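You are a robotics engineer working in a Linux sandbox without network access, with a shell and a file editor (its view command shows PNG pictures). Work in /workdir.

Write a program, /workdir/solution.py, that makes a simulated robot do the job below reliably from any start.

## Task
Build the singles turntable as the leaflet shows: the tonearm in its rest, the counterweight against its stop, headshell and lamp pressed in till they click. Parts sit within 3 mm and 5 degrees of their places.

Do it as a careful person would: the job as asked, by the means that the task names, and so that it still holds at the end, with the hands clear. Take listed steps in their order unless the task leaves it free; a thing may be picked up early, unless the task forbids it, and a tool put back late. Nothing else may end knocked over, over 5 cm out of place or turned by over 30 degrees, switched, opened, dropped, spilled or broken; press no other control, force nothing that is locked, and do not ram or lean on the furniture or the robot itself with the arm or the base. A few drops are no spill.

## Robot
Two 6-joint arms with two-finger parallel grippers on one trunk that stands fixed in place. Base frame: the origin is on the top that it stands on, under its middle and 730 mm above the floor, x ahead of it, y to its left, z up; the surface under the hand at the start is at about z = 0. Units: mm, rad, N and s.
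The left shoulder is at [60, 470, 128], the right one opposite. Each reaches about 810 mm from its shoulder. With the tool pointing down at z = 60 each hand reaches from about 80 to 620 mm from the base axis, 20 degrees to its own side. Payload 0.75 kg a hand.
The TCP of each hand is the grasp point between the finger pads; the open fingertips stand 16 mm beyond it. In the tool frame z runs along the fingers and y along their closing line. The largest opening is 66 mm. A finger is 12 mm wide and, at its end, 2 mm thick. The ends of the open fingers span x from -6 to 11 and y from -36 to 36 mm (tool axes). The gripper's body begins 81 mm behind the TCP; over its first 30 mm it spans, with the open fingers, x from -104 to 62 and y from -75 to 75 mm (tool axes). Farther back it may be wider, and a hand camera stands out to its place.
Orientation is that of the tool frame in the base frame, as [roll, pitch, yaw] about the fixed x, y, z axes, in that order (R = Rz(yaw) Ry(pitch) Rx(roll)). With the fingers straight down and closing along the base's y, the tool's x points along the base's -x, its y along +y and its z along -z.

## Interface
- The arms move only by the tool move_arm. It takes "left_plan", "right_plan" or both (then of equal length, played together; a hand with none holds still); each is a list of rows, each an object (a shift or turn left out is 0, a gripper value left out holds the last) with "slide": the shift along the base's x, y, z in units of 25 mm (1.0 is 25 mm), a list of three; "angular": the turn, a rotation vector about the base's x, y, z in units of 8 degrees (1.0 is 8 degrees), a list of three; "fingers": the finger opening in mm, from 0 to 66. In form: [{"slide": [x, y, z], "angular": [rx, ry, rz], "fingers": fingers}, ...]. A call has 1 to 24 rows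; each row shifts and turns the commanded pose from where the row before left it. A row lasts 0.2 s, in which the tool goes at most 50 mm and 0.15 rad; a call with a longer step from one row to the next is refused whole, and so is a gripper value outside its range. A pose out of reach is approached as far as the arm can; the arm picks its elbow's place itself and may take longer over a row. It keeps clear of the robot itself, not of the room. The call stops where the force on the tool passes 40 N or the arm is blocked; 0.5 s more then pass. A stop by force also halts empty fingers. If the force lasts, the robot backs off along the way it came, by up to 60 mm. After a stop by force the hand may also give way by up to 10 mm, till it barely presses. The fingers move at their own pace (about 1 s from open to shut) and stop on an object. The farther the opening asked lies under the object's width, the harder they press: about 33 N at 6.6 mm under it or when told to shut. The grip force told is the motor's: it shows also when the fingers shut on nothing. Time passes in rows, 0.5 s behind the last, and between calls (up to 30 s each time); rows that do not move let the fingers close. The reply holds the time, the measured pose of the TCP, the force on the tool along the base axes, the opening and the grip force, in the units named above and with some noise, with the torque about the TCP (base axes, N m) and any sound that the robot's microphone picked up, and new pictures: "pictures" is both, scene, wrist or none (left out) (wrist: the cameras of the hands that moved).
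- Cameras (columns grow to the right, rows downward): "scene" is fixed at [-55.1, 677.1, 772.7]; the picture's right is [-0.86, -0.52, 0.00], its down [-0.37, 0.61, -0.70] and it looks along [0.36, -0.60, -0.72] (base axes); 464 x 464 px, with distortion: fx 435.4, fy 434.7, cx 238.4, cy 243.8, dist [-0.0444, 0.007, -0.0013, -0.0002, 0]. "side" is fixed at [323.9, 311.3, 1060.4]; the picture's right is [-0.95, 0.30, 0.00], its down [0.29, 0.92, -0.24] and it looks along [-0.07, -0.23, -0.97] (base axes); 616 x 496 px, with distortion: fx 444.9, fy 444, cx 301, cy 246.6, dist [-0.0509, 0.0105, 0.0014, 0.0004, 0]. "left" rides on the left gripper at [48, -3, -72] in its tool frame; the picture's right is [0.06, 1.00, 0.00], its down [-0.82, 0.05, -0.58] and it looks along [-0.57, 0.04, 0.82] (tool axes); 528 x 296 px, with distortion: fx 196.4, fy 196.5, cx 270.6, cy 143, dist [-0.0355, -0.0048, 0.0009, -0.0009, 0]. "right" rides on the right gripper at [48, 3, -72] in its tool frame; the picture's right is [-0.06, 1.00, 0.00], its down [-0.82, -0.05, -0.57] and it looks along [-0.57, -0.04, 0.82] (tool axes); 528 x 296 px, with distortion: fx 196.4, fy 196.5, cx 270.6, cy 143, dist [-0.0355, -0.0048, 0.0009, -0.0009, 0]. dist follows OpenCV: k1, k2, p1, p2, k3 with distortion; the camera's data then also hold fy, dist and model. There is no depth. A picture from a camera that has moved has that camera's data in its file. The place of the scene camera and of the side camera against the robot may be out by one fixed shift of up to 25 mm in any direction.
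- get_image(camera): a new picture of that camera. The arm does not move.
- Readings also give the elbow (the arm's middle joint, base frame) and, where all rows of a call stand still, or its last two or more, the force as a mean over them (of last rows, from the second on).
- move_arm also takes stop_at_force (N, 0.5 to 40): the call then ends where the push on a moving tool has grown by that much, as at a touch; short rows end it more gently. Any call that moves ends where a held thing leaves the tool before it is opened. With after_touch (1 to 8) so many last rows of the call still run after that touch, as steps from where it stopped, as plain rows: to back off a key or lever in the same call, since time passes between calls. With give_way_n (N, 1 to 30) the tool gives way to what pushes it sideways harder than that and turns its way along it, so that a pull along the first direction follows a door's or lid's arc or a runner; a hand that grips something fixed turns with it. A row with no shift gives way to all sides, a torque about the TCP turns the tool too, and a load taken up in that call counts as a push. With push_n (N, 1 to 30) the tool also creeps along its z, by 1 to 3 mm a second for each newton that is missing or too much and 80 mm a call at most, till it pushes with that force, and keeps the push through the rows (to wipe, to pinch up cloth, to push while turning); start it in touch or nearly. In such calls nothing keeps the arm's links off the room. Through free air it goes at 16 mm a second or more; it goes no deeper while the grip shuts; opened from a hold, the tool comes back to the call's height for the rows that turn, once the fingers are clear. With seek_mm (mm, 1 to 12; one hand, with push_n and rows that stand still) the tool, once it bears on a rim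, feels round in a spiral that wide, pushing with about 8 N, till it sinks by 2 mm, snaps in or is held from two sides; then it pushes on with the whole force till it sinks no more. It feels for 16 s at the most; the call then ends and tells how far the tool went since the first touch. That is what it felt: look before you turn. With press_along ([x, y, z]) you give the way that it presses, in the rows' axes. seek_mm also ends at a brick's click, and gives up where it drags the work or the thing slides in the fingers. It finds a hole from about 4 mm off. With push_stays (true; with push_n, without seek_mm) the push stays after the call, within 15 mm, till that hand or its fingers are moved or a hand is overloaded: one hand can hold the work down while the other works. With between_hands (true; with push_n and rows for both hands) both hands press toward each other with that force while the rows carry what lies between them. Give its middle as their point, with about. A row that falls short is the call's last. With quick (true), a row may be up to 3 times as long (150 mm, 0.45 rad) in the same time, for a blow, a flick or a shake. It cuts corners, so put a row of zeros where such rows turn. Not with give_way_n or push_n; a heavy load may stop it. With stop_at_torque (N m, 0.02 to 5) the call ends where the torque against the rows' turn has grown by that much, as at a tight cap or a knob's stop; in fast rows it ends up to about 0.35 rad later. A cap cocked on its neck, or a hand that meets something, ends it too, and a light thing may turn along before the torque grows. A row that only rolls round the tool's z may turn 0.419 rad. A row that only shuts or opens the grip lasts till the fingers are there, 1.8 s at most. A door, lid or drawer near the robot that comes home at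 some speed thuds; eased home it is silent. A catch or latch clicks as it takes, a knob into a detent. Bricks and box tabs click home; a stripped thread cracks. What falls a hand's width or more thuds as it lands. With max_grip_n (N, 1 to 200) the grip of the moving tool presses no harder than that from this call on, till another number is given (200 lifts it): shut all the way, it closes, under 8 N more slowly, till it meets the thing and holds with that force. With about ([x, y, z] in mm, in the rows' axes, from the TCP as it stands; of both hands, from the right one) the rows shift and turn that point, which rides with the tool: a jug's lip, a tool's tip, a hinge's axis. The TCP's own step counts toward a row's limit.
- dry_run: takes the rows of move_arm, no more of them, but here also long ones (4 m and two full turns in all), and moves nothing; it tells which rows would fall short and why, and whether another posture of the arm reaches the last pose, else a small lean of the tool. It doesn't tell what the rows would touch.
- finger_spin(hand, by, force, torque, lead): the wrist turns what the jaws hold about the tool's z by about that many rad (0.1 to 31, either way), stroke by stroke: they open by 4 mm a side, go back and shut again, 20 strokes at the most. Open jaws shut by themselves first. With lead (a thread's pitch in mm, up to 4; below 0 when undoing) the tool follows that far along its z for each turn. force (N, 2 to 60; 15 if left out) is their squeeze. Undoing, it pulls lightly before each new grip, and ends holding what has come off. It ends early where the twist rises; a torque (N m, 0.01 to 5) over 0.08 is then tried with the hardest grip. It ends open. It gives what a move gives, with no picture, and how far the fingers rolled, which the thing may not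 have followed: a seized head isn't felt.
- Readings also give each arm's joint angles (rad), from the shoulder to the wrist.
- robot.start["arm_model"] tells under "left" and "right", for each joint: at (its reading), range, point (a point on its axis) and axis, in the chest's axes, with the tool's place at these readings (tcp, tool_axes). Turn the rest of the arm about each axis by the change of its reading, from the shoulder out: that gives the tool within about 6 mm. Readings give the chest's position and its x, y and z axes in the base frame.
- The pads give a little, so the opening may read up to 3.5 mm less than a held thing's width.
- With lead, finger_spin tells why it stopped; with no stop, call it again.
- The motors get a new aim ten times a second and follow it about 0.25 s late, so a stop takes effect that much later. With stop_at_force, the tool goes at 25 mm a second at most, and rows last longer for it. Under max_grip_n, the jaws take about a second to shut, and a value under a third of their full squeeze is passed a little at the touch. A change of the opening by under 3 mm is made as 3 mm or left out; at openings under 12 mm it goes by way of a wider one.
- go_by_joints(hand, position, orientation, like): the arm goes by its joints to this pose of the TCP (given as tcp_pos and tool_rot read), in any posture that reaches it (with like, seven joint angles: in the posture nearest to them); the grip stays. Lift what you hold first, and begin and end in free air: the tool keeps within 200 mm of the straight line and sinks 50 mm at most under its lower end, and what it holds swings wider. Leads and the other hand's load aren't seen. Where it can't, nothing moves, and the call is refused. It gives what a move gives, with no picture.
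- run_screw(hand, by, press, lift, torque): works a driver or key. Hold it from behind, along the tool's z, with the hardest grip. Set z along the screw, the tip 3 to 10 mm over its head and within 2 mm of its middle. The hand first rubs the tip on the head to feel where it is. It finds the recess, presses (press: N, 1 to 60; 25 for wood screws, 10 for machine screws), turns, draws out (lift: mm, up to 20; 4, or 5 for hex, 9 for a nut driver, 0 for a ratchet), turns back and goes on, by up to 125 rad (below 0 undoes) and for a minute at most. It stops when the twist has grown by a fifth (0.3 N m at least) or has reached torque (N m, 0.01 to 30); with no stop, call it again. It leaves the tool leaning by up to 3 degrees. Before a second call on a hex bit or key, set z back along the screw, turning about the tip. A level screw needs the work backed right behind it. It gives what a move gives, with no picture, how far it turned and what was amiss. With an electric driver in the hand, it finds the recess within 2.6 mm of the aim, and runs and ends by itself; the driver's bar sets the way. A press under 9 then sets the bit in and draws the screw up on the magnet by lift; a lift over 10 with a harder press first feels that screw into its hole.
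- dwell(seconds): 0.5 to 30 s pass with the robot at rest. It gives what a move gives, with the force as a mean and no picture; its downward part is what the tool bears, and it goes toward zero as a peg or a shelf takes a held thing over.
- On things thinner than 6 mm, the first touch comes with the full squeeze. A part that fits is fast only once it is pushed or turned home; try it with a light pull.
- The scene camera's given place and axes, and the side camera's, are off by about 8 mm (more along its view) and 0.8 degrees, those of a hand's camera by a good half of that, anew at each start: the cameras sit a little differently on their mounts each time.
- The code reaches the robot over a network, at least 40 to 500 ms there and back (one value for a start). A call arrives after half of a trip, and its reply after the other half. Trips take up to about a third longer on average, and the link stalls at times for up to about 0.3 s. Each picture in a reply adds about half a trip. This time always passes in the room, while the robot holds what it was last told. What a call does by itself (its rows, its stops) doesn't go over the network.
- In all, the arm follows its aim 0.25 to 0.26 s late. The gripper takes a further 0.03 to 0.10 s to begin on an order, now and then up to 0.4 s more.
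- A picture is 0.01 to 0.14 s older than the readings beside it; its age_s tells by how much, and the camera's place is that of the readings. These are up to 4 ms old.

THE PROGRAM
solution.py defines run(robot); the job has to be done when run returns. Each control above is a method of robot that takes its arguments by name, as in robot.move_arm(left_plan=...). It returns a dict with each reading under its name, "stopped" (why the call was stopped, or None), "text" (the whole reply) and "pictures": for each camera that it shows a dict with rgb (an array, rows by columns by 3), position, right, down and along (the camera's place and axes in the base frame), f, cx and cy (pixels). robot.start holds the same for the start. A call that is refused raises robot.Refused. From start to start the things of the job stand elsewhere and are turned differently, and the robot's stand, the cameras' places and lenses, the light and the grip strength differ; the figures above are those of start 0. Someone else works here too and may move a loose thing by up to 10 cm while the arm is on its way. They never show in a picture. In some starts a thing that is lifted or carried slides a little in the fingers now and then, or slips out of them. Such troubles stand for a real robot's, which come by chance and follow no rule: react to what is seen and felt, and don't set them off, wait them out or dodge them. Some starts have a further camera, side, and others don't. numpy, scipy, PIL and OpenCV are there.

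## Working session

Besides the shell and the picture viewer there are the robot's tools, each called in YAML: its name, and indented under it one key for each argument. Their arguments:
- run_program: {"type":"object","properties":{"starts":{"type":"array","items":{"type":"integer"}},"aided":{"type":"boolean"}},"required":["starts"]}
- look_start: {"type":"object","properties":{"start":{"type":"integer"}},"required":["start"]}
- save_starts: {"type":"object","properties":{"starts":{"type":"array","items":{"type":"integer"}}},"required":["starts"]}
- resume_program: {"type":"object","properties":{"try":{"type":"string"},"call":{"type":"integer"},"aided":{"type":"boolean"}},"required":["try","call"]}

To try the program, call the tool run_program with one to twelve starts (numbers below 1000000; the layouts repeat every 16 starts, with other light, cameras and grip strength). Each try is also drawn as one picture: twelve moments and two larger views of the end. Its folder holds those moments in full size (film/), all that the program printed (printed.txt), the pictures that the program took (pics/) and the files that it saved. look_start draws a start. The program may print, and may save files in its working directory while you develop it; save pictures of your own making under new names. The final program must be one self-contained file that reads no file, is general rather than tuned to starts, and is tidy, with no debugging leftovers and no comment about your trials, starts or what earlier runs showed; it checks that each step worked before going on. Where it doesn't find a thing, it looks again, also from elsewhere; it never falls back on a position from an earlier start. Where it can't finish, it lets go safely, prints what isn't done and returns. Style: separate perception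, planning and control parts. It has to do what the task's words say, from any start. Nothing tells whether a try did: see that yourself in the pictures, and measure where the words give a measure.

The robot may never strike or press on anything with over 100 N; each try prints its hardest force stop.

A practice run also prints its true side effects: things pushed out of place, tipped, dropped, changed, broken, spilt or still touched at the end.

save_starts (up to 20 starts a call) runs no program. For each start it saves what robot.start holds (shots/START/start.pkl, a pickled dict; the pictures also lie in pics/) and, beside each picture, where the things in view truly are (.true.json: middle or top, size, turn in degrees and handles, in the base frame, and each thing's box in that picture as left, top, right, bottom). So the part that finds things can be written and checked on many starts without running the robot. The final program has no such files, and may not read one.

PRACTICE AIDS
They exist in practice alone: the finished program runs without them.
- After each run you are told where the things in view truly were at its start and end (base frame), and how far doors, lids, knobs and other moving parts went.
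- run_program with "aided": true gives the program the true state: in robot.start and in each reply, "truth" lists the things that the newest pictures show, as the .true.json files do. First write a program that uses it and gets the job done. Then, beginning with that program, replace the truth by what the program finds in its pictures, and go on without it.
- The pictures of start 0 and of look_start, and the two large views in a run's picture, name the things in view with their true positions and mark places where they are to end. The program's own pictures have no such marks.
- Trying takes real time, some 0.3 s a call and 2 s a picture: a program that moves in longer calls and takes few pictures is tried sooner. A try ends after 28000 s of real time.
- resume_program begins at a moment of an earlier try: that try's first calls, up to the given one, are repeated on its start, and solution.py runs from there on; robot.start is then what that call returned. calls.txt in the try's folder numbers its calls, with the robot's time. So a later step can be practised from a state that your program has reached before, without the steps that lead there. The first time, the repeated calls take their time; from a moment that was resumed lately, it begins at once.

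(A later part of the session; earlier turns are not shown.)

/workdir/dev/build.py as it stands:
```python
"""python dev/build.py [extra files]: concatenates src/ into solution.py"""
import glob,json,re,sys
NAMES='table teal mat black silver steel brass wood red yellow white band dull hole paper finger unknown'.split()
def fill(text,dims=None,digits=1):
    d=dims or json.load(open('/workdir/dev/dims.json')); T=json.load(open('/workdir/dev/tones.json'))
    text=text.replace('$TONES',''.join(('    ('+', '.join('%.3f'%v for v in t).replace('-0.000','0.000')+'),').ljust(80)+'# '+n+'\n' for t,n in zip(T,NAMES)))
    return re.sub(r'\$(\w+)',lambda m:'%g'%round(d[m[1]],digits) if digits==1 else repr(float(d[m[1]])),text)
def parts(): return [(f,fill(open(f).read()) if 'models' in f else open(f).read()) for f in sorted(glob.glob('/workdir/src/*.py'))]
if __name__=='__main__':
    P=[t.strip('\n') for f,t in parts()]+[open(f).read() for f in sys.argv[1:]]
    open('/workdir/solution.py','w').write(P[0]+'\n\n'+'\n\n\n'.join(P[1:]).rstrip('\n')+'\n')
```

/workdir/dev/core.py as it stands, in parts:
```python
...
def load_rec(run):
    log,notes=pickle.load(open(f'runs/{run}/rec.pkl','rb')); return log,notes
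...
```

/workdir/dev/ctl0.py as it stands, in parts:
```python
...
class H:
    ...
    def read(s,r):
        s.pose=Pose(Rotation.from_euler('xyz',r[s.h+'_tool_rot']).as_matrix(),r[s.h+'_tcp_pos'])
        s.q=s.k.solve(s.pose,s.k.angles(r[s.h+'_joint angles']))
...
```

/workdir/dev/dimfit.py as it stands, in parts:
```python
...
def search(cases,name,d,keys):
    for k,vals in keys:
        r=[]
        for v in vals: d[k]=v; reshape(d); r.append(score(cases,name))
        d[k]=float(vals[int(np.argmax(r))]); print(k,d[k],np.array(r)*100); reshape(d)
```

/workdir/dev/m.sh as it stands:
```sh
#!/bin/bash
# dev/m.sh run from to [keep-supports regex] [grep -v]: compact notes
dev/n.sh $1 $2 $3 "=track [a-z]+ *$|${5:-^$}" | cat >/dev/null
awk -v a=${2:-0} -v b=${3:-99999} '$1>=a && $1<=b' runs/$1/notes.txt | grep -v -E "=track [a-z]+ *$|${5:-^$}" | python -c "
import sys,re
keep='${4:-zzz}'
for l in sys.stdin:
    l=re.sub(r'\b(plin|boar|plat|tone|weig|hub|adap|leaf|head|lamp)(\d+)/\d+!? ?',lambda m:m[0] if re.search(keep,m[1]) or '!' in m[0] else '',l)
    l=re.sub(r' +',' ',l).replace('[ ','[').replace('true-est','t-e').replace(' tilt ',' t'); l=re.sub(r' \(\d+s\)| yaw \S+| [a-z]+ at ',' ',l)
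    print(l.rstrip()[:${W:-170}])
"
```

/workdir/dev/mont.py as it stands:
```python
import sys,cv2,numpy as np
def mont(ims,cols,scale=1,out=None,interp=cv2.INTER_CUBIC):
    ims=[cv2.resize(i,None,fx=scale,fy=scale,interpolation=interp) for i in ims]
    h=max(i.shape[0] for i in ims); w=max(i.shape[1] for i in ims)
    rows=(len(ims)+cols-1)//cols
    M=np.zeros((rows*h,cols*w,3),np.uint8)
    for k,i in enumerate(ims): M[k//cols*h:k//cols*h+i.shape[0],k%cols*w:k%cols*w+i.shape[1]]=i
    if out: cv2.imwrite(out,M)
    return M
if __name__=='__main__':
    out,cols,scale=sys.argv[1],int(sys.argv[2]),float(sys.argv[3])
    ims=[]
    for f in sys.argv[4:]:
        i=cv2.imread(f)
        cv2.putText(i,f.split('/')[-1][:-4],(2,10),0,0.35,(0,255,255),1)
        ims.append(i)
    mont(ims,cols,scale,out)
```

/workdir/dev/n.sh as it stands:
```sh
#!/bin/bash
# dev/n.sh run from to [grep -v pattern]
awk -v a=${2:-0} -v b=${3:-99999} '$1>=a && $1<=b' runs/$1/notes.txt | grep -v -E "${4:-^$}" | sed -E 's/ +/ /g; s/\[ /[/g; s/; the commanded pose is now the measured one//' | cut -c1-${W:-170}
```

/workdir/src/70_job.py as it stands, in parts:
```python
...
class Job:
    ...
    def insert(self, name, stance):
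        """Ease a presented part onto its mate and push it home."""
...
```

```bash
cd /workdir; export OMP_NUM_THREADS=1 OPENBLAS_NUM_THREADS=1; W=200 dev/m.sh 028_start140 215 260 'head' | sed -n 1,40p; grep -h -A3 "=grasp headshell" runs/02[348]_*/notes.txt | grep -E "=grasp headshell|held" | sed -E 's/.*(=grasp headshell.*gap [0-9.]+).*/\1/; s/.*(held.*gap [0-9.]+).*/\1/' | paste - - | head -40
```

```text
 217 =look right
 217 =release weight aside 0.1 short 0.2 t0.2
 217 =sits weight True aside 0.1 short 0.2 t0.2 [422.8 -3.6 101.4] t91.2 t-e [3.2 -1.4 -1.4] t92
 217 fit headshell
 217 locate headshell
 220 =look right
 223 =look right
 223 =sight headshell [m262 s0.75/143 o2.8] [m261 s0.75/143 o2.8] [m259 s0.76/131 o2.8] 7s
 223 =locate headshell [287.8 -200.5 35.2] t1.0 t-e [3.2 -0.5 -0.2] t90
 223 =sits headshell False aside 207.3 short -40.6 t1.0 [287.8 -200.5 35.2] t1.0 t-e [3.2 -0.5 -0.2] t90
 223 take headshell
 223 =choose_grip headshell <right w18 d8 lean0 op36 c0.0>
 223 grasp headshell
 226 =look right head79/58
 228 =look right head72/77
 229 =home_in right 1.34
 232 UNABLE grasp headshell : the fingers have not got hold of the headshell
 232 review tonearm
 235 =look right
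 235 =sits tonearm True aside 1.2 short -0.1 t1.7 [353.2 -3.1 92.6] t1.7 t-e [3.8 -1.9 0.4] t88
 235 =review tonearm True
 235 fit headshell
 235 locate plinth
 238 =look right
 241 =look right
 241 =sight plinth [m1369 s0.80/200 o1.3] [m1368 s0.79/200 o1.3] [m1368 s0.79/200 o1.3] 11s
 241 =locate plinth [319.8 102. 53. ] t0.0 t-e [5.2 -2. 1. ] t0
 241 locate headshell
 244 =look right
 247 =look right
 247 =sight headshell [m271 s0.79/142 o2.8] [m270 s0.79/141 o2.8] [m265 s0.72/142 o2.8] 7s
 247 =locate headshell [287.6 -200.8 35. ] t0.5 t-e [4.4 -1.2 0. ] t90
 247 =sits headshell False aside 208.4 short -40.6 t1.8 [287.6 -200.8 35. ] t0.5 t-e [4.4 -1.2 0. ] t90
 247 take headshell
 247 =choose_grip headshell <right w18 d8 lean0 op36 c0.4>
 247 grasp headshell
 251 =track lamp [314.2 -141.7 24.6]
 251 =look right head70/69 6s
 253 =look right head67/93
 254 =home_in right 1.58
=grasp headshell [-26.4   0.    4.2] gap 16.1	held [-26.3  -0.1   4.1] ax [ -0.3   0.1 -57.3] gap 16.1
=grasp headshell [-26.8   0.    2.6] gap 15.8	held [-26.6  -0.2   2.1] ax [  0.2   0.1 -57.3] gap 15.8
=grasp headshell [-27.1   0.    3.4] gap 16.2	held [-27.3  -0.2   4. ] ax [ -0.1   0.1 -57.3] gap 16.2
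=grasp headshell [-26.3   0.    4.8] gap 16.2	held [-26.7  -0.1   5.6] ax [ -0.3  -0.1 -57.3] gap 16.2
=grasp headshell [-26.4   0.    3.6] gap 15.9	held [-26.6  -0.1   3.9] ax [  0.6  -0.  -57.3] gap 15.9
=grasp headshell [-24.7   0.    4.3] gap 16.2	held [-25.1  -0.    5.1] ax [ -0.5  -0.2 -57.3] gap 16.2
=grasp headshell [-26.1   0.    5. ] gap 16.4	held [-26.4  -0.1   5.7] ax [  0.6   0.1 -57.3] gap 16.4
=grasp headshell [-25.5   0.    4.1] gap 16.1	held [-25.4  -0.1   4.7] ax [ -0.4   0.1 -57.3] gap 16.1
=grasp headshell [-25.9   0.    3.8] gap 16.0	held [-25.9   0.1   3.5] ax [  0.2   0.  -57.3] gap 16.0
=grasp headshell [-26.5   0.    3.4] gap 16.2	held [-26.7  -0.1   4. ] ax [ -0.2   0.1 -57.3] gap 16.2
=grasp headshell [-25.9   0.    4.5] gap 15.9	held [-26.2  -0.2   4.7] ax [  0.    0.3 -57.3] gap 15.9
=grasp headshell [-26.2   0.    4.3] gap 16.2	held [-26.5  -0.    4.9] ax [ -0.8   0.1 -57.3] gap 16.2
=grasp headshell [-25.3   0.    3.1] gap 16.0	held [-25.6  -0.1   3.1] ax [  0.8  -0.1 -57.3] gap 16.0
=grasp headshell [-25.7   0.    3.3] gap 15.9	held [-26.5  -0.3   3.8] ax [  0.1  -0.3 -57.3] gap 15.9
=grasp headshell [-25.4   0.    5.2] gap 16.0	held [-25.3  -0.1   4.9] ax [ -0.2  -0.1 -57.3] gap 16.0
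=grasp headshell [-26.5   0.    3.9] gap 16.1	held [-26.7  -0.1   4.6] ax [  0.9   0.  -57.3] gap 16.1
=grasp headshell [-26.6   0.    3.6] gap 16.0	held [-25.8  -0.1   4. ] ax [ -0.3   0.  -57.3] gap 16.0
=grasp headshell [-26.1   0.    3.8] gap 15.9	held [-26.6  -0.1   4.1] ax [ -0.5  -0.1 -57.3] gap 15.9
=grasp headshell [-26.1   0.    4.2] gap 16.0	held [-26.4  -0.2   4.5] ax [  0.4   0.  -57.3] gap 16.0
=grasp headshell [-26.5   0.    3.4] gap 15.8	held [-26.7  -0.2   3.4] ax [  0.4  -0.  -57.3] gap 15.8
=grasp headshell [-26.7   0.    3.4] gap 16.1	held [-26.9  -0.1   3.6] ax [  0.2   0.1 -57.3] gap 16.1
=grasp headshell [-26.9   0.    3.8] gap 15.8	held [-27.1   0.    4. ] ax [  0.9  -0.1 -57.3] gap 15.8
=grasp headshell [-27.1   0.    3.8] gap 16.0	held [-27.2  -0.1   3.9] ax [  0.8  -0.1 -57.3] gap 16.0
=grasp headshell [-26.   0.   4.] gap 16.0	held [-26.4  -0.3   4.7] ax [  0.   -0.2 -57.3] gap 16.0
=grasp headshell [-26.    0.    4.2] gap 16.1	held [-25.9  -0.    3.7] ax [  0.6  -0.  -57.3] gap 16.1
=grasp headshell [-25.5   0.    4.1] gap 16.1	held [-25.8  -0.2   4.1] ax [  0.3  -0.1 -57.3] gap 16.1
=grasp headshell [ 1.3 21.3 10. ] gap 53.8	held [ 1.6 21.2 10. ] ax [56.6  0.7  8.9] gap 53.8
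=grasp headshell [-25.9   0.    0.4] gap 16.2	held [-26.9   0.3   0.3] ax [ -0.3   1.  -57.3] gap 16.0
=grasp headshell [-25.6   0.    3.9] gap 16.0	held [-26.2  -0.    3.9] ax [ -0.5  -0.1 -57.3] gap 16.0
=grasp headshell [-25.6   0.    3.5] gap 16.0	held [-26.5  -0.    4.3] ax [  0.6  -0.1 -57.3] gap 16.0
=grasp headshell [-26.1   0.    3. ] gap 15.9	held [-26.3  -0.4   3. ] ax [ -0.1  -0.3 -57.3] gap 15.9
=grasp headshell [-25.8   0.    4.5] gap 16.0	held [-26.5  -0.1   5.3] ax [ -0.5  -0.2 -57.3] gap 16.0
=grasp headshell [-26.3   0.    5.3] gap 16.1	held [-27.3   0.    6.3] ax [  0.3  -0.  -57.3] gap 16.1
=grasp headshell [30.5  0.   3. ] gap 15.9	held [30.4 -0.   2.4] ax [ -1.1   0.1 -57.3] gap 15.9
=grasp headshell [-26.3   0.    3.3] gap 16.1	held [-26.5  -0.3   3.1] ax [  0.   -0.1 -57.3] gap 16.1
```

```bash
cd /workdir; for r in 135 138 139 136 137 143; do echo == $r; grep -n UNABLE runs/028_start$r/notes.txt | cut -c1-120; done; W=200 dev/m.sh 028_start135 0 999 'zzz' | grep -B8 -A12 -m1 UNABLE
```

```text
== 135
30:  52   UNABLE home_in right : the right hand does not come to rest where it should
== 138
267: 283   UNABLE release lamp : the lamp does not seem to sit right
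== 139
168: 171   UNABLE glide weight : the weight has not gone onto its seat
299: 300   UNABLE release lamp : the lamp does not seem to sit right
== 136
177: 182   UNABLE release weight : the weight does not seem to sit right
== 137
229: 222   UNABLE take lamp : the lamp lies where no hand can take it
263: 263   UNABLE take lamp : the lamp lies where no hand can take it
== 143
28:  42   UNABLE present hub : the hub has slipped out of the fingers
308: 299   UNABLE take lamp : the lamp lies where no hand can take it
406: 424   UNABLE insert lamp : the lamp has not gone onto its seat
445: 462   UNABLE release lamp : the lamp does not seem to sit right
 36 =home_in right 0.92
 37 =grasp hub [-10.3 0. 39.2] gap 48.3
 39 =look right | held [-9.1 -0.1 39.9] ax [18.5 0.2 -54.2] gap 48.3 | [115.3 -299.2 83.2] t1.7 t-e [-5.3 -2.8 -1.2] t0
 39 =take hub [115.3 -299.2 83.2] t1.7 t-e [-5.3 -2.8 -1.2] t0
 39 =make_ready hub <right w50 d8 lean19 op66 c3.3>
 39 present hub
 42 =look right | held [-9.2 -0.3 39.6] ax [18.6 0.5 -54.2] gap 48.3 | [286.3 95.3 111.6] t0.9 t-e [-5.3 -3.3 -1.6] t1
 44 =look right | held [-9.2 -0.3 39.5] ax [18.7 0.6 -54.2] gap 48.3 | [286.8 94.3 100.8] t0.4 t-e [-5.8 -3.3 -1.8] t2
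 52 UNABLE home_in right : the right hand does not come to rest where it should
 53 =withdraw hub aside 0.7 short 42.2 t0.5
 53 fit hub
 53 locate plinth
 57 =look left
 59 =look left
 59 =sight plinth [m3393 s0.81/330 o3.0] [m3392 s0.81/330 o3.0] [m3392 s0.81/330 o3.0] 5s
 59 =locate plinth [280.4 54.4 53.3] t0.0 t-e [-5.4 -4.4 0.7] t0
 59 =make_ready hub <right w50 d8 lean19 op66 c4.1>
 59 present hub
 64 =look right | held [-9.4 -0.2 39.5] ax [18.6 0.5 -54.2] gap 48.3 | [287.7 92.5 108.6] t0.1 t-e [-6.7 -3.5 -1.6] t2
 64 look_across hub
 67 =sight tonearm [m-4 s0.29/16 o-1.3] [m-6 s0.24/32 o-1.3] [m-11 s0.20/36 o-1.8]Traceback (most recent call last):
  File "<string>", line 7, in <module>
    print(l.rstrip()[:200])
    ~~~~~^^^^^^^^^^^^^^^^^^
BrokenPipeError: [Errno 32] Broken pipe
```

```bash
cd /workdir; export OMP_NUM_THREADS=1 OPENBLAS_NUM_THREADS=1; python - <<'E'
import sys; sys.path.insert(0,'/workdir/dev')
from core import *
log,_=load_rec('028_start135')
for c in range(43,54):
    n,k,r=log[c]
    if n!='get_image': print(c,n,len(k.get('right_plan',[])),r['right_tcp_pos'],r['right_tool_rot'],r['right_joint angles'],r['right_ft_force'])
E
grep -h "=home_in" runs/028*/notes.txt | wc -l; python - <<'E'
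import re,glob,collections
cnt=collections.Counter()
for f in glob.glob('/workdir/runs/028*/notes.txt'):
    L=open(f).read().splitlines()
    for a,b in zip(L,L[1:]):
        if 'home_in' in b: cnt[int(b.split()[0])-int(a.split()[0])]+=1
print(sorted(cnt.items()))
E
W=200 dev/m.sh 028_start133 230 328 'weig' 'stops so far' | grep -B8 -A3 UNABLE
```

```text
43 move_arm 4 [283.9, 80.7, 94.7] [3.117, -0.283, 1.602] [1.152, 0.723, 0.0, 0.941, 0.106, 1.213, 2.67] [-0.8, -2.1, 0.8]
45 move_arm 5 [281.8, 80.7, 85.4] [3.107, -0.277, 1.606] [1.159, 0.723, 0.0, 0.969, 0.096, 1.183, 2.674] [2.0, 5.3, 3.6]
46 move_arm 12 [281.2, 82.5, 87.4] [3.11, -0.284, 1.609] [1.159, 0.724, 0.0, 0.96, 0.101, 1.187, 2.669] [1.7, 4.3, 4.2]
47 move_arm 12 [281.9, 82.5, 87.1] [3.108, -0.281, 1.606] [1.159, 0.728, 0.0, 0.955, 0.098, 1.19, 2.676] [1.2, 2.3, 2.1]
48 move_arm 12 [281.8, 80.9, 81.5] [3.112, -0.279, 1.606] [1.157, 0.728, 0.0, 0.976, 0.101, 1.175, 2.67] [2.4, 7.3, 3.2]
49 move_arm 13 [281.9, 80.2, 82.1] [3.11, -0.278, 1.604] [1.157, 0.726, 0.0, 0.976, 0.099, 1.176, 2.672] [4.0, 7.2, 3.0]
50 move_arm 13 [281.5, 80.6, 83.2] [3.114, -0.279, 1.601] [1.157, 0.724, 0.0, 0.974, 0.101, 1.18, 2.674] [4.1, 7.6, 2.6]
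51 move_arm 13 [282.2, 82.4, 89.9] [3.107, -0.286, 1.611] [1.157, 0.724, 0.0, 0.955, 0.099, 1.192, 2.667] [0.2, 0.2, 2.6]
52 move_arm 7 [281.5, 80.4, 81.8] [3.112, -0.274, 1.604] [1.157, 0.728, 0.0, 0.972, 0.098, 1.182, 2.672] [4.0, 7.5, 4.0]
53 move_arm 9 [281.8, 81.3, 98.2] [3.115, -0.274, 1.599] [1.157, 0.726, 0.0, 0.92, 0.098, 1.237, 2.684] [-1.6, -2.9, -6.2]
235
[(0, 15), (1, 87), (2, 47), (3, 35), (4, 26), (5, 14), (6, 9), (7, 1), (8, 3)]
 239 =locate weight [463.1 -232.6 32.5] t90.2 t-e [2.9 -1.4 -0.5] t90
 239 =sits weight False aside 243.3 short 41.8 t10.2 [463.1 -232.6 32.5] t90.2 t-e [2.9 -1.4 -0.5] t90
 239 take weight
 239 =choose_grip weight <right w31.5 d4 lean0 op50 c0.0>
 239 grasp weight
 242 =look right weig78/74
 244 =look right weig78/96
 250 =home_in right 4.65 18s
 254 UNABLE grasp weight : the fingers have not got hold of the weight
 254 review tonearm
 256 =look right
 256 =sits tonearm True aside 0.4 short -0.8 t0.3 [353.1 -1.2 90.9] t0.3 t-e [3.9 -3.8 0.1] t90
--
 265 =sight weight [m215 s0.79/111 o2.5] [m215 s0.79/110 o2.5] [m214 s0.79/110 o2.5]
 265 =locate weight [462.9 -232.2 32.3] t89.4 t-e [4.1 -1.8 -0.3] t90
 265 =sits weight False aside 242.6 short 40.4 t9.6 [462.9 -232.2 32.3] t89.4 t-e [4.1 -1.8 -0.3] t90
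 265 take weight
 265 =choose_grip weight <right w31.5 d4 lean10 op50 c0.7>
 265 grasp weight
 268 =look right weig70/55
 270 =look right weig76/77
 278 UNABLE home_in right : the right hand does not come to rest where it should
 280 review tonearm
 282 =look right
 282 =sits tonearm True aside 0.4 short -0.9 t0.4 [353.2 -1.8 91.1] t0.4 t-e [3.8 -3.2 -0.1] t90
```

```bash
cd /workdir; W=200 dev/m.sh 028_start138 262 312 'lamp' ; echo; W=200 dev/m.sh 028_start139 155 200 'weig|tone|plin'
```

```text
 264 =track lamp 7s
 264 =look left lamp59/109 | held [-17. 0.3 28.7] ax [44.7 -0.6 -35.8] gap 13.5 | [132.7 66.3 97. ] t1.1 t-e [-4.7 -0.3 -3. ] t2  8s
 264 look_across lamp
 267 =look right lamp74/59
 269 =look_across lamp [133.4 66.7 92.2] t1.9 t-e [-4.4 0.3 -1.2] t3
 271 =look left lamp61/104 | held [-17.7 0.4 29.6] ax [45. -0.7 -35.5] gap 13.5 | [132.4 62.6 92.6] t1.5 t-e [-4.4 0.4 -1.6] t0
 273 =home_in left 0.76 7s
 273 =present lamp aside 0.8 short 12.9 t0.3
 273 insert lamp
 275 =press left 4N aside 1.1 short 6.6 t0.2 gap 13.5 7s
 276 =look left lamp60/107 | held [-17.7 0.3 29.3] ax [45.2 -0.3 -35.2] gap 13.5 | [132.1 64.7 78.8] t0.6 t-e [-4.1 0.3 -1.8] t1
 277 =push left 6N off [-1.1 0.8 -0.5] [-0.1 0.4 0. ] F[0.2, -0.6, 2.5] aside 1.5 short 6.4 t0.6
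 278 =push left 9N off [-0.9 0.8 -1.2] [0.1 0.6 -0.1] F[0.8, 0.1, 1.9] aside 1.5 short 5.2 t0.9
 279 =push left 12N off [-0.7 0.8 -1.4] [0.1 0.7 -0.1] F[-0.4, -5.9, 4.1] aside 1.4 short 3.8 t1.0
 280 =insert lamp aside 1.2 short 3.9 t0.9
 280 release lamp
 283 =look left lamp58/67
 283 UNABLE release lamp : the lamp does not seem to sit right
 283 fit lamp
 283 locate plinth
 287 =look left lamp25/20!
 289 =look left lamp37/11
 289 =sight plinth [m1017 s0.74/170 o1.0] [m1017 s0.73/170 o1.0] [m1017 s0.73/172 o1.0]
 289 =locate plinth [230.1 97.2 53.4] t0.0 t-e [-5.1 2.8 0.6] t0
 289 locate lamp
 291 =look left
 293 =look left
 293 =sight lamp [m28 s0.69/115 o-0.3] [m28 s0.69/115 o-0.3] [m26 s0.69/110 o-0.3]
 293 =locate lamp [133.4 63.1 72.6] t1.2 t-e [-5.4 1.9 -0.6] t0
 293 =sits lamp False aside 0.6 short 0.9 t1.2 [133.4 63.1 72.6] t1.2 t-e [-5.4 1.9 -0.6] t0
 293 =sits lamp False aside 0.6 short 0.9 t1.2 [133.4 63.1 72.6] t1.2 t-e [-5.4 1.9 -0.6] t0
 293 poke lamp
 296 =look left lamp73/62
 299 =look left lamp78/64
 303 =home_in left 1.45 7s
 305 =press left 3N [133.9 63.6 98.3] gap 0.0 5s
 306 =push left 8N off [0.1 0. -0.2] [-0.1 -0.1 0.1] F[0.8, -5.5, 10.2]
 307 =push left 12N off [0. 0.2 0. ] [-0. -0.1 -0. ] F[0.0, -2.6, 9.2]
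 308 =push left 16N off [-0.1 0.3 0. ] [-0. -0. 0.1] F[1.0, -1.0, 12.7]
 309 >> heard: snap
 309 =push left 20N off [-0.1 0.6 -1.2] [0. 0.1 0.1] F[1.0, -6.1, 14.9]

 156 =look right weig77/87
 158 =home_in right 0.98
 159 =grasp weight [1.3 0. 3.2] gap 29.5
 161 =look right weig69/101 | held [1.4 -0. 3.1] ax [-57.3 -0. 1.5] gap 29.5 | [325.9 -315.5 77.1] t91.6 t-e [2.1 1.5 -1.1] t90
 161 =take weight [325.9 -315.5 77.1] t91.6 t-e [2.1 1.5 -1.1] t90
 161 =make_ready weight <right w31.5 d4 lean2 op50 c0.1>
 161 present weight
 163 =look right plin80/17 tone63/35 weig64/101 | held [1. -0.1 3.3] ax [-57.3 -0.1 1.5] gap 29.5 | [372.5 -106.2 102.2] t89.6 t-e [0.5 1.2 -0.2] t92
 165 =look right plin78/23 tone68/48 weig63/101 | held [0.9 -0.1 3.5] ax [-57.3 -0. 1.5] gap 29.5 | [364.6 -107.6 100.3] t89.3 t-e [0.4 1.6 -0.3] t92
 167 =home_in right 0.50 7s
 167 =present weight aside 0.2 short 30.6 t0.2
 167 glide weight
 168 =advance right aside 1.3 short 27.1 t0.5 F[12.3, 11.5, -1.6]
 169 >> row 1 (right hand): it sank and bears again, or is held from two sides the right tool went since the first touch: [-9.2, -3.3, 5.4]
 170 =seek right 6N aside 7.7 short -8.3 t3.4 gap 28.6 63s
 171 =track plinth [222.4 -1.1 -0.2]
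 171 =track lamp [295.8 -187.3 8.6]
 171 =look right plin80/78 tone59/80 weig60/83 | held [-0.9 -0.1 1.4] ax [-57.2 -0.3 3.1] gap 28.6 | [317.9 -110.3 110.7] t87.4 t-e [0.1 1.3 0.3] t94
 171 UNABLE glide weight : the weight has not gone onto its seat
 172 =withdraw weight aside 8.5 short 42.6 t3.5 12s
 172 review tonearm
 176 =track lamp [295.2 -188.9 10.2]
 176 =look left plin79/145 tone70/113
 176 =sits tonearm True aside 0.5 short -0.2 t0.6 [248.8 -106.9 91.9] t0.6 t-e [2.2 -1.1 -0.9] t90
 176 =review tonearm True
 176 fit weight
 176 locate plinth
 179 =look left tone60/61
 181 =look left tone76/75
 181 =sight plinth [m899 s0.71/199 o0.9] [m899 s0.72/199 o0.9] [m898 s0.71/199 o0.9] 6s
 181 =locate plinth [221.8 -2.9 53.3] t0.0 t-e [0.2 0.9 0.7] t0
 181 =make_ready weight <right w31.5 d4 lean3 op50 c0.1>
 181 present weight
 185 =look right tone69/44 weig65/101 plin66/18 | held [-1.1 -0.1 1.5] ax [-57.2 -0.1 3.3] gap 28.6 | [363.9 -114.2 99. ] t90.0 t-e [0.1 2.2 0. ] t92
 185 look_across weight
 188 =look left tone69/87 weig80/34
 190 =look_across weight [362.7 -114.1 96.2] t89.8 t-e [0.3 2.1 -0.2] t91
 192 =look right tone72/65 weig61/101 plin72/25 | held [-1.2 -0. 1.5] ax [-57.2 0. 2.9] gap 28.6 | [357.7 -110.5 101.6] t90.2 t-e [-0.7 1.5 0.4] t91
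 195 =home_in right 0.86 9s
 195 =present weight aside 0.8 short 30.8 t0.3
 195 glide weight
 200 =advance right aside 0.7 short 1.2 t0.4 F[10.2, 9.4, -2.7] 15s
```

```bash
cd /workdir; for f in runs/02[348]_*/notes.txt; do echo -n "${f:5:12} "; grep -E "=present weight|=advance|=seek|UNABLE (glide|release weight)" $f | sed -E 's/^ *[0-9]+ +//; s/=present weight/P/; s/=advance right/A/; s/=advance left/Al/; s/=seek right 6N/SEEK/; s/aside //; s/short //; s/tilt [0-9.]+//; s/F\[.*//; s/gap.*//; s/UNABLE.*/UNABLE/; s/ +/ /g; s/\([0-9]+s\)//' | tr '\n' '|'; echo; done; python - <<'E'
import json; d=json.load(open('/workdir/dev/dims.json')); print({k:round(d[k],2) for k in ('stubr','stub1','st1','str','cwo','cwh')})
E
W=200 dev/m.sh 028_start136 172 200 'weig'
```

```text
023_start100 P 0.7 31.7 |A 1.6 27.3 |=seek right 6N 1.0 -0.7 |A 0.9 1.0 |
023_start101 =seek right 8N 6.2 17.3 |=seek right 8N 1.9 -0.1 |P 0.6 29.7 |A 0.8 0.1 |=seek right 8N 4.9 -0.1 |
023_start103 P 0.6 30.8 |A 1.1 27.4 |=seek right 6N 1.2 -0.5 |A 1.7 0.8 |
023_start104 P 0.6 30.7 |A 0.8 0.7 |=seek right 8N 1.4 1.6 |
023_start105 P 0.4 32.0 |A 1.5 0.0 |=seek right 8N 0.6 -1.5 |
023_start106 P 0.6 30.9 |A 0.9 0.6 |=seek left 8N 13.7 -13.0 |=seek left 8N 1.4 2.4 |
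023_start109 =seek right 8N 1.2 -5.5 |P 0.9 31.1 |A 1.0 -0.3 |=seek right 8N 15.8 -11.0 |
023_start110 P 0.6 30.3 |A 0.2 0.8 |=seek left 8N 1.2 -0.3 |
023_start111 P 0.6 30.9 |A 2.4 27.3 |=seek right 6N 2.6 0.6 |A 1.4 0.7 |
023_start97/ P 0.5 31.6 |A 2.1 0.4 |
023_start98/ =seek right 8N 0.7 9.3 |P 0.7 31.2 |A 2.0 0.8 |=seek right 8N 0.8 -1.9 |=seek right 8N 1.1 1.8 |
023_start99/ P 0.5 30.9 |A 0.4 0.9 |=seek left 8N 1.0 1.6 |
024_start112 =seek right 8N 3.0 12.0 |P 0.6 30.5 |A 0.2 1.3 |
024_start113 P 0.8 30.8 |A 1.1 0.5 |
024_start114 P 0.1 30.9 |A 1.1 0.5 |=seek right 8N 1.2 1.7 |
024_start115 P 0.6 31.5 |A 1.1 0.4 |=seek left 8N 0.7 0.9 |
024_start117 P 0.8 31.4 |A 1.3 0.2 |=seek right 8N 1.7 0.1 |
024_start118 P 1.0 30.0 |A 1.1 0.5 |=seek right 8N 5.4 9.3 |=seek right 8N 2.6 0.9 |
024_start119 
024_start122 P 1.0 31.4 |A 1.2 0.3 |=seek left 8N 4.5 2.0 |
024_start123 P 0.7 31.1 |A 1.3 26.3 |=seek right 6N 1.6 0.1 |A 0.8 0.4 |
024_start124 P 0.9 31.0 |A 0.4 0.5 |=seek right 8N 1.7 -0.0 |
024_start125 P 1.0 31.2 |A 1.5 27.7 |=seek right 6N 0.7 0.6 |A 0.8 1.1 |=seek right 8N 1.0 -0.4 |
024_start126 P 0.6 31.4 |A 1.8 27.6 |=seek right 6N 1.1 -0.5 |A 0.8 0.6 |=seek right 8N 3.8 -1.5 |=seek left 8N 1.7 0.0 |
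028_start128 P 0.8 30.8 |A 2.2 0.7 |
028_start129 P 0.7 29.9 |A 1.6 27.8 |=seek right 6N 1.7 -1.3 |A 0.9 -0.3 |
028_start131 P 0.6 31.5 |A 0.6 1.3 |
028_start133 P 0.8 31.4 |A 1.6 1.3 |
028_start134 P 1.1 31.1 |A 1.7 27.4 |=seek right 6N 5.8 -2.9 |UNABLE|P 0.7 30.9 |A 1.1 10.7 |A 0.9 8.7 |A 1.9 7.7 |UNABLE|P 0.9 30.7 |A 0.9 -0.7 |
028_start135 P 0.8 32.1 |A 0.8 0.3 |
028_start136 P 0.3 30.5 |A 0.4 0.5 |UNABLE|
028_start137 P 1.0 31.2 |A 1.2 1.1 |
028_start138 P 0.3 31.3 |A 1.1 0.0 |
028_start139 P 0.2 30.6 |A 1.3 27.1 |=seek right 6N 7.7 -8.3 |UNABLE|P 0.8 30.8 |A 0.7 1.2 |
028_start140 P 1.0 31.9 |A 1.0 0.4 |
028_start143 P 0.2 30.9 |A 1.9 0.6 |
{'stubr': 4.81, 'stub1': 48.76, 'st1': 19.65, 'str': 7.66, 'cwo': 4.99, 'cwh': 10.31}
 173 =home_in right 0.73 16s
 173 =present weight aside 0.3 short 30.5 t0.1
 173 glide weight
 178 =advance right aside 0.4 short 0.5 t0.3 F[15.3, 12.6, -1.6] 17s
 179 =look right weig59/88 | held [2. -0.1 3.4] ax [-57.3 0.1 2.3] gap 29.4 | [423.8 -59.3 102.9] t89.5 t-e [2.2 3.3 0.1] t93  7s
 179 =glide weight aside 0.6 short 1.3 t0.9
 179 release weight
 182 =look right weig59/48
 182 UNABLE release weight : the weight does not seem to sit right
 182 review tonearm
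 184 =look right weig65/22
 184 =sits tonearm True aside 1.5 short -0.2 t2.1 [354.7 -59.1 93. ] t2.1 t-e [3.3 4.1 -0. ] t88
 184 =review tonearm True
 184 fit weight
 184 locate plinth
 186 =look right weig76/18
 188 =look right weig64/25
 188 =sight plinth [m964 s0.78/127 o1.0] [m964 s0.78/126 o1.0] [m412 s0.35/158 o0.4] 7s
 188 =locate plinth [323.4 46.4 53.3] t0.0 t-e [1.6 3.6 0.7] t0
 188 locate weight
 190 =look right
 192 =look right
 192 =sight weight [m121 s0.70/85 o1.4] [m120 s0.68/90 o1.4] [m120 s0.68/88 o1.5]
 192 =locate weight [424.8 -59.5 100.1] t91.1 t-e [2.2 4.5 -0.1] t88
 192 =sits weight True aside 1.0 short 0.8 t0.9 [424.8 -59.5 100.1] t91.1 t-e [2.2 4.5 -0.1] t88
 192 =sits weight True aside 1.0 short 0.8 t0.9 [424.8 -59.5 100.1] t91.1 t-e [2.2 4.5 -0.1] t88
 192 fit headshell
 192 locate headshell
 194 =look right
 196 =look right
 196 =sight headshell [m250 s0.70/172 o2.6] [m239 s0.62/170 o2.4] [m239 s0.69/139 o2.6]
 196 =locate headshell [317.6 -264.5 35. ] t0.3 t-e [5.4 4.5 -0. ] t90
 196 =sits headshell False aside 216.6 short -70.3 t2.2 [317.6 -264.5 35. ] t0.3 t-e [5.4 4.5 -0. ] t90
 196 take headshell
 196 =choose_grip headshell <right w18 d8 lean0 op36 c0.0>
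 196 grasp headshell
 200 =look right
```

```bash
cd /workdir; for f in runs/028_*/notes.txt; do echo -n "${f:5:12} "; awk '/ insert /{n=0;on=1;name=$3} on&&/=press/{n++} /=insert|UNABLE insert/{printf "%s:%d%s ",name,n,($2=="UNABLE"?"!":"");on=0}' $f; echo; done;  W=200 dev/m.sh 028_start137 205 345 'lamp' '=look (left|right) *$' | cut -c1-180 | head -70
```

```text
028_start128 hub:3 platter:1 adapter:1 tonearm:1 headshell:2 lamp:1 
028_start129 hub:4 platter:1 adapter:1 tonearm:1 headshell:1 lamp:1 
028_start131 hub:1 platter:1 adapter:1 tonearm:3 headshell:1 lamp:1 
028_start133 hub:1 platter:1 adapter:1 tonearm:1 
028_start134 hub:1 platter:1 adapter:1 tonearm:1 headshell:1 
028_start135 hub:1 platter:1 adapter:1 tonearm:1 headshell:1 lamp:1 
028_start136 hub:1 platter:1 adapter:1 tonearm:1 headshell:1 lamp:2 
028_start137 hub:1 platter:1 adapter:1 tonearm:1 headshell:1 lamp:1 
028_start138 hub:1 platter:1 adapter:1 tonearm:1 headshell:1 lamp:1 
028_start139 hub:1 platter:1 adapter:1 tonearm:1 headshell:1 lamp:4 
028_start140 hub:4 platter:1 adapter:1 tonearm:3 headshell:3 lamp:1 
028_start143 hub:1 platter:1 adapter:1 tonearm:1 headshell:1 insert:0! lamp:3 
 205 =look left
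 207 =look left tone29/34!
 207 =sight lamp [m-37 s0.58/15 o0.1] [m-38 s0.48/10 o0.5] [m-38 s0.45/12 o0.5]
 209 =look left
 211 =look left
 213 =look left
 213 =sight lamp [m-15 s0.50/47 o0.5] [m-18 s0.54/43 o-0.5] [m-18 s0.54/43 o-0.5]
 215 =look left
 217 =look left
 217 =sight lamp [m-39 s0.86/3 o0.2] [m-39 s0.44/7 o0.4] [m-39 s0.44/7 o0.4]
 220 =look left
 220 =sight lamp [m-21 s0.50/6 o1.6] [m-24 s0.21/6 o-2.1] [m-24 s0.21/6 o-2.1]
 222 =look left
 222 =sight lamp [m-19 s0.42/24 o1.1] [m-20 s0.47/15 o0.6] [m-21 s0.30/16 o0.8] 10s
 222 =locate lamp [274.4 49.1 55.8] t110.7 t-e [36.6 -217.1 -48.8] t90
 222 =sits lamp False aside 152.1 short -10.8 t110.9 [274.4 49.1 55.8] t110.7 t-e [36.6 -217.1 -48.8] t90
 222 take lamp
 222 =choose_grip lamp 326s
 222 =choose_grip lamp 159s
 222 UNABLE take lamp : the lamp lies where no hand can take it
 222 fit lamp
 222 locate plinth
 228 =look right
 231 =look right
 231 =sight plinth [m834 s0.81/186 o0.9] [m833 s0.81/186 o0.9] [m332 s0.28/119 o0.5]
 231 =locate plinth [269.3 1.7 53.1] t0.2 t-e [5.7 -1.7 0.9] t0
 231 locate lamp
 233 =look right
 236 =look right
 236 =sight lamp [m-22 s0.39/10 o0.9] [m-23 s0.62/4 o-0.1] [m-23 s0.62/4 o-0.1]
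 238 =look right
 240 =look right
 242 =look right
 242 =sight lamp [m-22 s0.65/5 o0.4] [m-24 s0.17/1 o0.0] [m-25 s0.62/4 o0.5]
 244 =look right
 247 =look right
 247 =sight lamp [m-21 s0.77/6 o-0.2] [m-21 s0.37/9 o1.2] [m-37 s0.00/0 o0.0]
 249 =look right
 254 =look left
 254 =sight lamp [m-15 s0.54/11 o1.1] [m-20 s0.35/9 o0.5] [m-22 s0.50/7 o1.1]
 256 =look left
 258 =look left
 258 =sight lamp [m-19 s0.70/9 o1.5] [m-19 s0.81/8 o0.1] [m-19 s0.81/8 o0.1]
 261 =look left
 261 =sight lamp [m-20 s0.56/10 o1.1] [m-20 s0.47/6 o1.9] [m-21 s0.46/6 o0.7]
 263 =look left
 263 =sight lamp [m-19 s0.57/12 o1.0] [m-21 s0.50/9 o0.5] [m-21 s0.48/13 o0.6]
 263 =locate lamp [279.7 39. 58.2] t105.0 t-e [31.3 -207. -51.2] t90
 263 =sits lamp False aside 151.7 short -8.7 t105.2 [279.7 39. 58.2] t105.0 t-e [31.3 -207. -51.2] t90
 263 take lamp
 263 =choose_grip lamp 68s
 263 =choose_grip lamp 56s
 263 UNABLE take lamp : the lamp lies where no hand can take it
 263 fit lamp
 263 locate plinth
 268 =look right
 271 =look right
 271 =sight plinth [m846 s0.81/186 o0.9] [m845 s0.81/187 o0.9] [m349 s0.28/120 o0.5]
 271 =locate plinth [269.3 1.7 53.4] t0.0 t-e [5.7 -1.7 0.6] t0
 271 locate lamp
 273 =look right
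 276 =look right
 276 =sight lamp [m-20 s0.28/5 o2.2] [m-22 s0.29/6 o2.2] [m-22 s0.61/3 o0.2]
 278 =look right
 280 =look right
 282 =look right
 282 =sight lamp [m15 s0.71/29 o1.1] [m5 s0.61/26 o0.0] [m5 s0.61/26 o0.0]
 284 =look right
 287 =look right
 287 =sight lamp [m91 s0.70/146 o1.1] [m88 s0.69/140 o1.1] [m81 s0.65/148 o1.0]
```

```bash
cd /workdir; python - <<'E'
import re,glob
rows=[]
for f in glob.glob('runs/02[348]*/notes.txt'):
    last={}
    for l in open(f):
        m=re.search(r'=sight (\w+) +\[m(-?\d+) s([\d.]+)/(\d+) o(-?[\d.]+)',l)
        if m: last[m[1]]=m.groups()[1:]
        m=re.search(r'(\d+) +=locate (\w+).*true-est \[(.*?)\]',l)
        if m and m[2] in last:
            e=max(abs(float(x)) for x in m[3].split()); rows.append((int(last[m[2]][0]),f[5:17],m[1],m[2],last[m[2]],e))
rows.sort()
for r in rows[:16]: print(r)
print([r for r in rows[16:] if r[-1]>12])
E
W=200 dev/m.sh 028_start137 0 30 'lamp' '=look (left|right) *$' | cut -c1-180 | head -12; W=200 dev/m.sh 028_start143 270 500 'lamp' '=look (left|right) *$|=sight plinth|locate plinth|home_in' | cut -c1-180 | head -120
```

```text
(-20, '028_start134', '476', 'lamp', ('-20', '0.41', '11', '1.3'), 779.5)
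(-19, '028_start137', '222', 'lamp', ('-19', '0.42', '24', '1.1'), 217.1)
(-19, '028_start137', '263', 'lamp', ('-19', '0.57', '12', '1.0'), 207.0)
(-19, '028_start143', '299', 'lamp', ('-19', '0.40', '26', '0.9'), 289.8)
(23, '028_start139', '312', 'lamp', ('23', '0.67', '103', '-0.2'), 1.4)
(28, '028_start138', '293', 'lamp', ('28', '0.69', '115', '-0.3'), 5.4)
(29, '024_start123', '277', 'lamp', ('29', '0.69', '111', '-0.1'), 0.5)
(31, '024_start122', '400', 'lamp', ('31', '0.69', '101', '0.1'), 5.6)
(35, '024_start122', '416', 'lamp', ('35', '0.71', '100', '0.2'), 5.5)
(51, '028_start143', '473', 'lamp', ('51', '0.76', '130', '0.2'), 2.3)
(61, '023_start103', '254', 'lamp', ('61', '0.67', '148', '0.6'), 6.2)
(64, '023_start99/', '215', 'lamp', ('64', '0.61', '142', '0.8'), 1.4)
(65, '024_start115', '206', 'lamp', ('65', '0.58', '153', '0.9'), 1.8)
(76, '023_start110', '264', 'lamp', ('76', '0.66', '173', '0.7'), 4.9)
(77, '024_start126', '303', 'lamp', ('77', '0.69', '172', '0.6'), 4.9)
(79, '028_start135', '273', 'lamp', ('79', '0.67', '170', '0.7'), 6.5)
[(106, '024_start112', '155', 'tonearm', ('106', '0.62', '227', '0.3'), 12.7)]
 2 survey
 24 =sight plinth [m6026 s0.72/1276 o2.9] [m6026 s0.72/1277 o2.9] [m4055 s0.42/1254 o2.1] 42s
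 24 =sight board [m2717 s0.73/358 o2.8] [m1969 s0.58/355 o2.1] [m1637 s0.29/338 o1.8] 43s
 24 =sight leaflet [m1577 s0.74/66 o1.0] [m1577 s0.74/66 o1.0] [m1576 s0.74/65 o1.0] 47s
 24 =sight platter [m-20 s0.54/142 o0.2] [m-27 s0.17/48 o-2.1] [m-28 s0.53/94 o0.6] 52s
 24 =sight hub [m154 s0.66/151 o2.5] [m154 s0.66/151 o2.5] [m153 s0.65/150 o2.5] 43s
 24 =sight adapter [m62 s0.72/109 o1.7] [m56 s0.67/111 o1.6] [m55 s0.63/122 o1.6] 38s
 24 =sight lamp [m24 s0.57/116 o0.8] [m8 s0.56/67 o0.4] [m8 s0.56/67 o0.4] 38s
 24 fit hub
 24 locate hub
 27 =look right
 29 =look right
 270 =look left
 270 =sight lamp [m-19 s0.44/11 o0.9] [m-22 s0.51/8 o-0.4] [m-22 s0.51/8 o-0.4] 15s
 273 =look left
 273 =sight lamp [m-18 s0.32/25 o1.0] [m-19 s0.33/17 o1.5] [m-23 s0.52/15 o0.9] 21s
 275 =track leaflet [566.8 77.9 0.6]
 275 =look left
 277 =look left
 279 =look left
 279 =sight lamp [m-36 s0.33/16 o0.6] [m-37 s0.34/20 o0.7] [m-37 s0.33/17 o0.4] 10s
 281 =look left
 283 =look left
 285 =sight lamp [m2 s0.43/7 o0.8] [m-1 s0.00/0 o-1.0] [m-1 s0.00/0 o-1.0] 7s
 287 =look left
 290 =look left
 290 =sight lamp [m-20 s0.58/7 o1.6] [m-20 s0.43/5 o0.5] [m-21 s0.62/4 o0.3] 7s
 292 =look left
 295 =look left
 295 =sight lamp [m-19 s0.74/9 o0.3] [m-21 s0.29/5 o1.7] [m-24 s0.38/10 o-1.1] 6s
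 297 =look left
 297 =sight lamp [m-19 s0.59/11 o0.3] [m-20 s0.42/6 o0.9] [m-22 s0.43/12 o1.6] 12s
 299 =look left
 299 =sight lamp [m-19 s0.40/26 o0.9] [m-21 s0.55/8 o0.7] [m-22 s0.69/3 o0.0] 10s
 299 =locate lamp [285.6 49.8 53.6] t111.0 t-e [-69.6 -289.8 -46.6] t90
 299 =sits lamp False aside 133.9 short -12.6 t110.8 [285.6 49.8 53.6] t111.0 t-e [-69.6 -289.8 -46.6] t90
 299 take lamp
 299 =choose_grip lamp 86s
 299 =choose_grip lamp 57s
 299 UNABLE take lamp : the lamp lies where no hand can take it
 299 fit lamp
 303 =look right
 306 =look right
 306 locate lamp
 310 =look left
 312 =look left
 312 =sight lamp [m-20 s0.42/9 o0.8] [m-22 s0.50/11 o0.5] [m-22 s0.27/10 o1.5]
 315 =look left
 315 =sight lamp [m-17 s0.51/20 o0.3] [m-24 s0.45/24 o-0.4] [m-24 s0.45/24 o-0.4] 6s
 317 =look left
 317 =sight lamp [m-16 s0.37/26 o1.1] [m-19 s0.38/10 o0.4] [m-21 s0.48/11 o0.2] 6s
 319 =look left
 321 =look left
 324 =look left
 324 =sight lamp [m-2 s0.58/37 o0.4] [m-4 s0.54/34 o0.4] [m-16 s0.42/43 o-0.2] 5s
 328 =look right
 330 =look right
 330 =sight lamp [m103 s0.78/143 o1.3] [m91 s0.69/162 o1.1] [m5 s0.49/139 o-0.3]
 330 =locate lamp [218.1 -242.4 7.4] t90.4 t-e [-2.1 2.4 -0.4] t90
 330 =sits lamp False aside 222.5 short -60.8 t90.2 [218.1 -242.4 7.4] t90.4 t-e [-2.1 2.4 -0.4] t90
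 330 take lamp
 330 =choose_grip lamp <right w14 d13 lean10 op23 c2.4> 22s
 330 grasp lamp
 333 =look right lamp75/81
 335 =look right lamp76/104
 337 =grasp lamp [27. 0. 15.8] gap 13.7
 339 =look right lamp69/118 | held [27.7 -0.5 13.5] ax [-56.6 0.7 -8.8] gap 13.7 | [218.7 -243. 53.7] t91.8 t-e [-2.7 2. -1.7] t90
 339 =take lamp [218.7 -243. 53.7] t91.8 t-e [-2.7 2. -1.7] t90
 339 put_down lamp
 343 =press right 4N aside 274.4 short -57.9 t91.3 gap 13.7 5s
 345 =put_down lamp [447.6 3.9 9.2] t91.2 t-e [-1.6 2.1 -2.2] t90
 345 locate lamp
 348 =look right
 351 =look right
 351 =sight lamp [m104 s0.74/151 o1.4] [m103 s0.74/148 o1.4] [m85 s0.67/144 o1.2]
 351 =locate lamp [449.3 4.5 5.5] t91.3 t-e [-3.3 1.5 1.5] t90
 351 take lamp
 351 =choose_grip lamp <right w14 d13 lean20 op32 c5.2> 24s
 351 grasp lamp
 354 =look right lamp76/80
 356 =look right lamp74/105
 358 =grasp lamp [-12.4 0. 18.8] gap 13.7
 360 =look right lamp74/126 | held [-12. -0.2 16.7] ax [53.6 0.1 -20.3] gap 13.7 | [450.1 4.7 54.9] t89.6 t-e [-3.1 3.3 -0.9] t90
 360 =take lamp [450.1 4.7 54.9] t89.6 t-e [-3.1 3.3 -0.9] t90
 360 hand_over lamp
 363 =look right lamp78/113 | held [-11.8 -0.2 15.7] ax [54.3 0.5 -18.4] gap 13.7 | [334.5 7.7 222.2] t26.9 t-e [-3.5 3.3 -3.2] t28
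 363 grasp lamp
 366 =look left lamp76/63
 368 =look left lamp65/85
 372 =grasp lamp [15.9 0. 45.6] gap 13.7
 375 =look left lamp63/108 | held [14.6 -0.2 45.5] ax [-19.9 0.4 -53.7] gap 13.7 | [335.5 8.2 223.7] t28.8 t-e [-3.5 0.8 -0.7] t28
 375 =hand_over lamp [335.5 8.2 223.7] t28.8 t-e [-3.5 0.8 -0.7] t28
 375 =make_ready lamp <left w14 d11 lean20 op32 c0.9> 137s
 375 present lamp
 378 =look left lamp71/114 | held [16.3 -0.3 45.3] ax [-21.2 0.5 -53.2] gap 13.7 | [179.5 -37.7 99.6] t1.3 t-e [-2.5 0.7 -1.6] t2
 378 look_across lamp
 382 =look right lamp70/42
 384 =look_across lamp [179.1 -40.8 98.6] t1.0 t-e [-2.1 1.8 -1.6] t2
 386 =look left lamp66/113 | held [16.8 -0.3 45.7] ax [-22.5 0.7 -52.7] gap 13.7 | [180.6 -36.5 90. ] t2.0 t-e [-2.6 1.5 -1. ] t1
 387 =present lamp aside 0.5 short 12.3 t0.0
 387 insert lamp
 389 =press left 4N aside 1.6 short 9.4 t0.3 gap 13.7 9s
 393 =press left 4N aside 3.4 short 8.3 t0.6 gap 13.7 6s
 399 =press left 4N aside 2.0 short 9.9 t0.6 gap 13.7 8s
 403 =press left 4N aside 4.3 short 9.7 t0.8 gap 13.7 8s
 409 =press left 4N aside 3.3 short 9.8 t0.5 gap 13.7 8s
 414 =press left 4N aside 5.2 short 9.2 t0.6 gap 13.7
 417 =press left 4N aside 2.5 short 8.7 t0.6 gap 13.7 7s
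 420 =press left 4N aside 2.9 short 7.2 t0.7 gap 13.7 6s
 423 =press left 4N aside 0.5 short 0.8 t0.2 gap 13.7 7s
 424 =track lamp [30.2 -0.6 34.8]
 424 =look left lamp73/119 | held [30.3 -0.6 34.8] ax [-43.3 1.4 -37.5] gap 13.7 | [179.3 -30.9 74.8] t26.0 t-e [-2.3 1.9 -0.8] t25
 424 UNABLE insert lamp : the lamp has not gone onto its seat
 425 =withdraw lamp aside 16.7 short 24.3 t26.2
 425 fit lamp
 429 =look right
 432 =look right lamp57/12
 432 =make_ready lamp <left w14 d11 lean49 op32 c5.9>
 432 present lamp
 436 =look left lamp52/113 | held [30.1 -0.1 35.8] ax [-42.4 0.6 -38.5] gap 13.7 | [180.1 -36.5 98.9] t1.8 t-e [-4.1 1.5 -0.9] t3
 436 look_across lamp
 439 =look right lamp68/35
 441 =look_across lamp [177.8 -36.6 94.6] t4.1 t-e [-2.8 1.6 -0.6] t3
 443 =look left lamp63/113 | held [29.5 -0.1 36.4] ax [-41.7 0.7 -39.3] gap 13.7 | [183.5 -38.7 94.8] t2.1 t-e [-3.5 1.7 -0.8] t2
 446 =present lamp aside 0.7 short 14.2 t0.1
 446 insert lamp
 448 =press left 4N aside 1.3 short 9.7 t0.6 gap 13.7 6s
 451 =press left 4N aside 1.9 short 11.2 t0.4 gap 13.7 6s
 454 =press left 4N aside 1.2 short 1.2 t0.6 gap 13.7 8s
 455 =look left lamp53/101 | held [30.6 -0.3 35.2] ax [-42.8 0.8 -38.1] gap 13.7 | [182.6 -36.5 72.9] t0.8 t-e [-4.6 1.5 -0.9] t0
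 456 =push left 6N off [-0.3 -0.1 -0.1] [-0.1 0.3 0.2] F[0.7, -0.5, 7.4] aside 2.7 short 1.1 t1.2 11s
 457 =push left 9N off [-0.4 -0.1 -0. ] [-0.1 0.2 0.2] F[2.3, -4.1, 8.4] aside 2.7 short 1.1 t1.3
```

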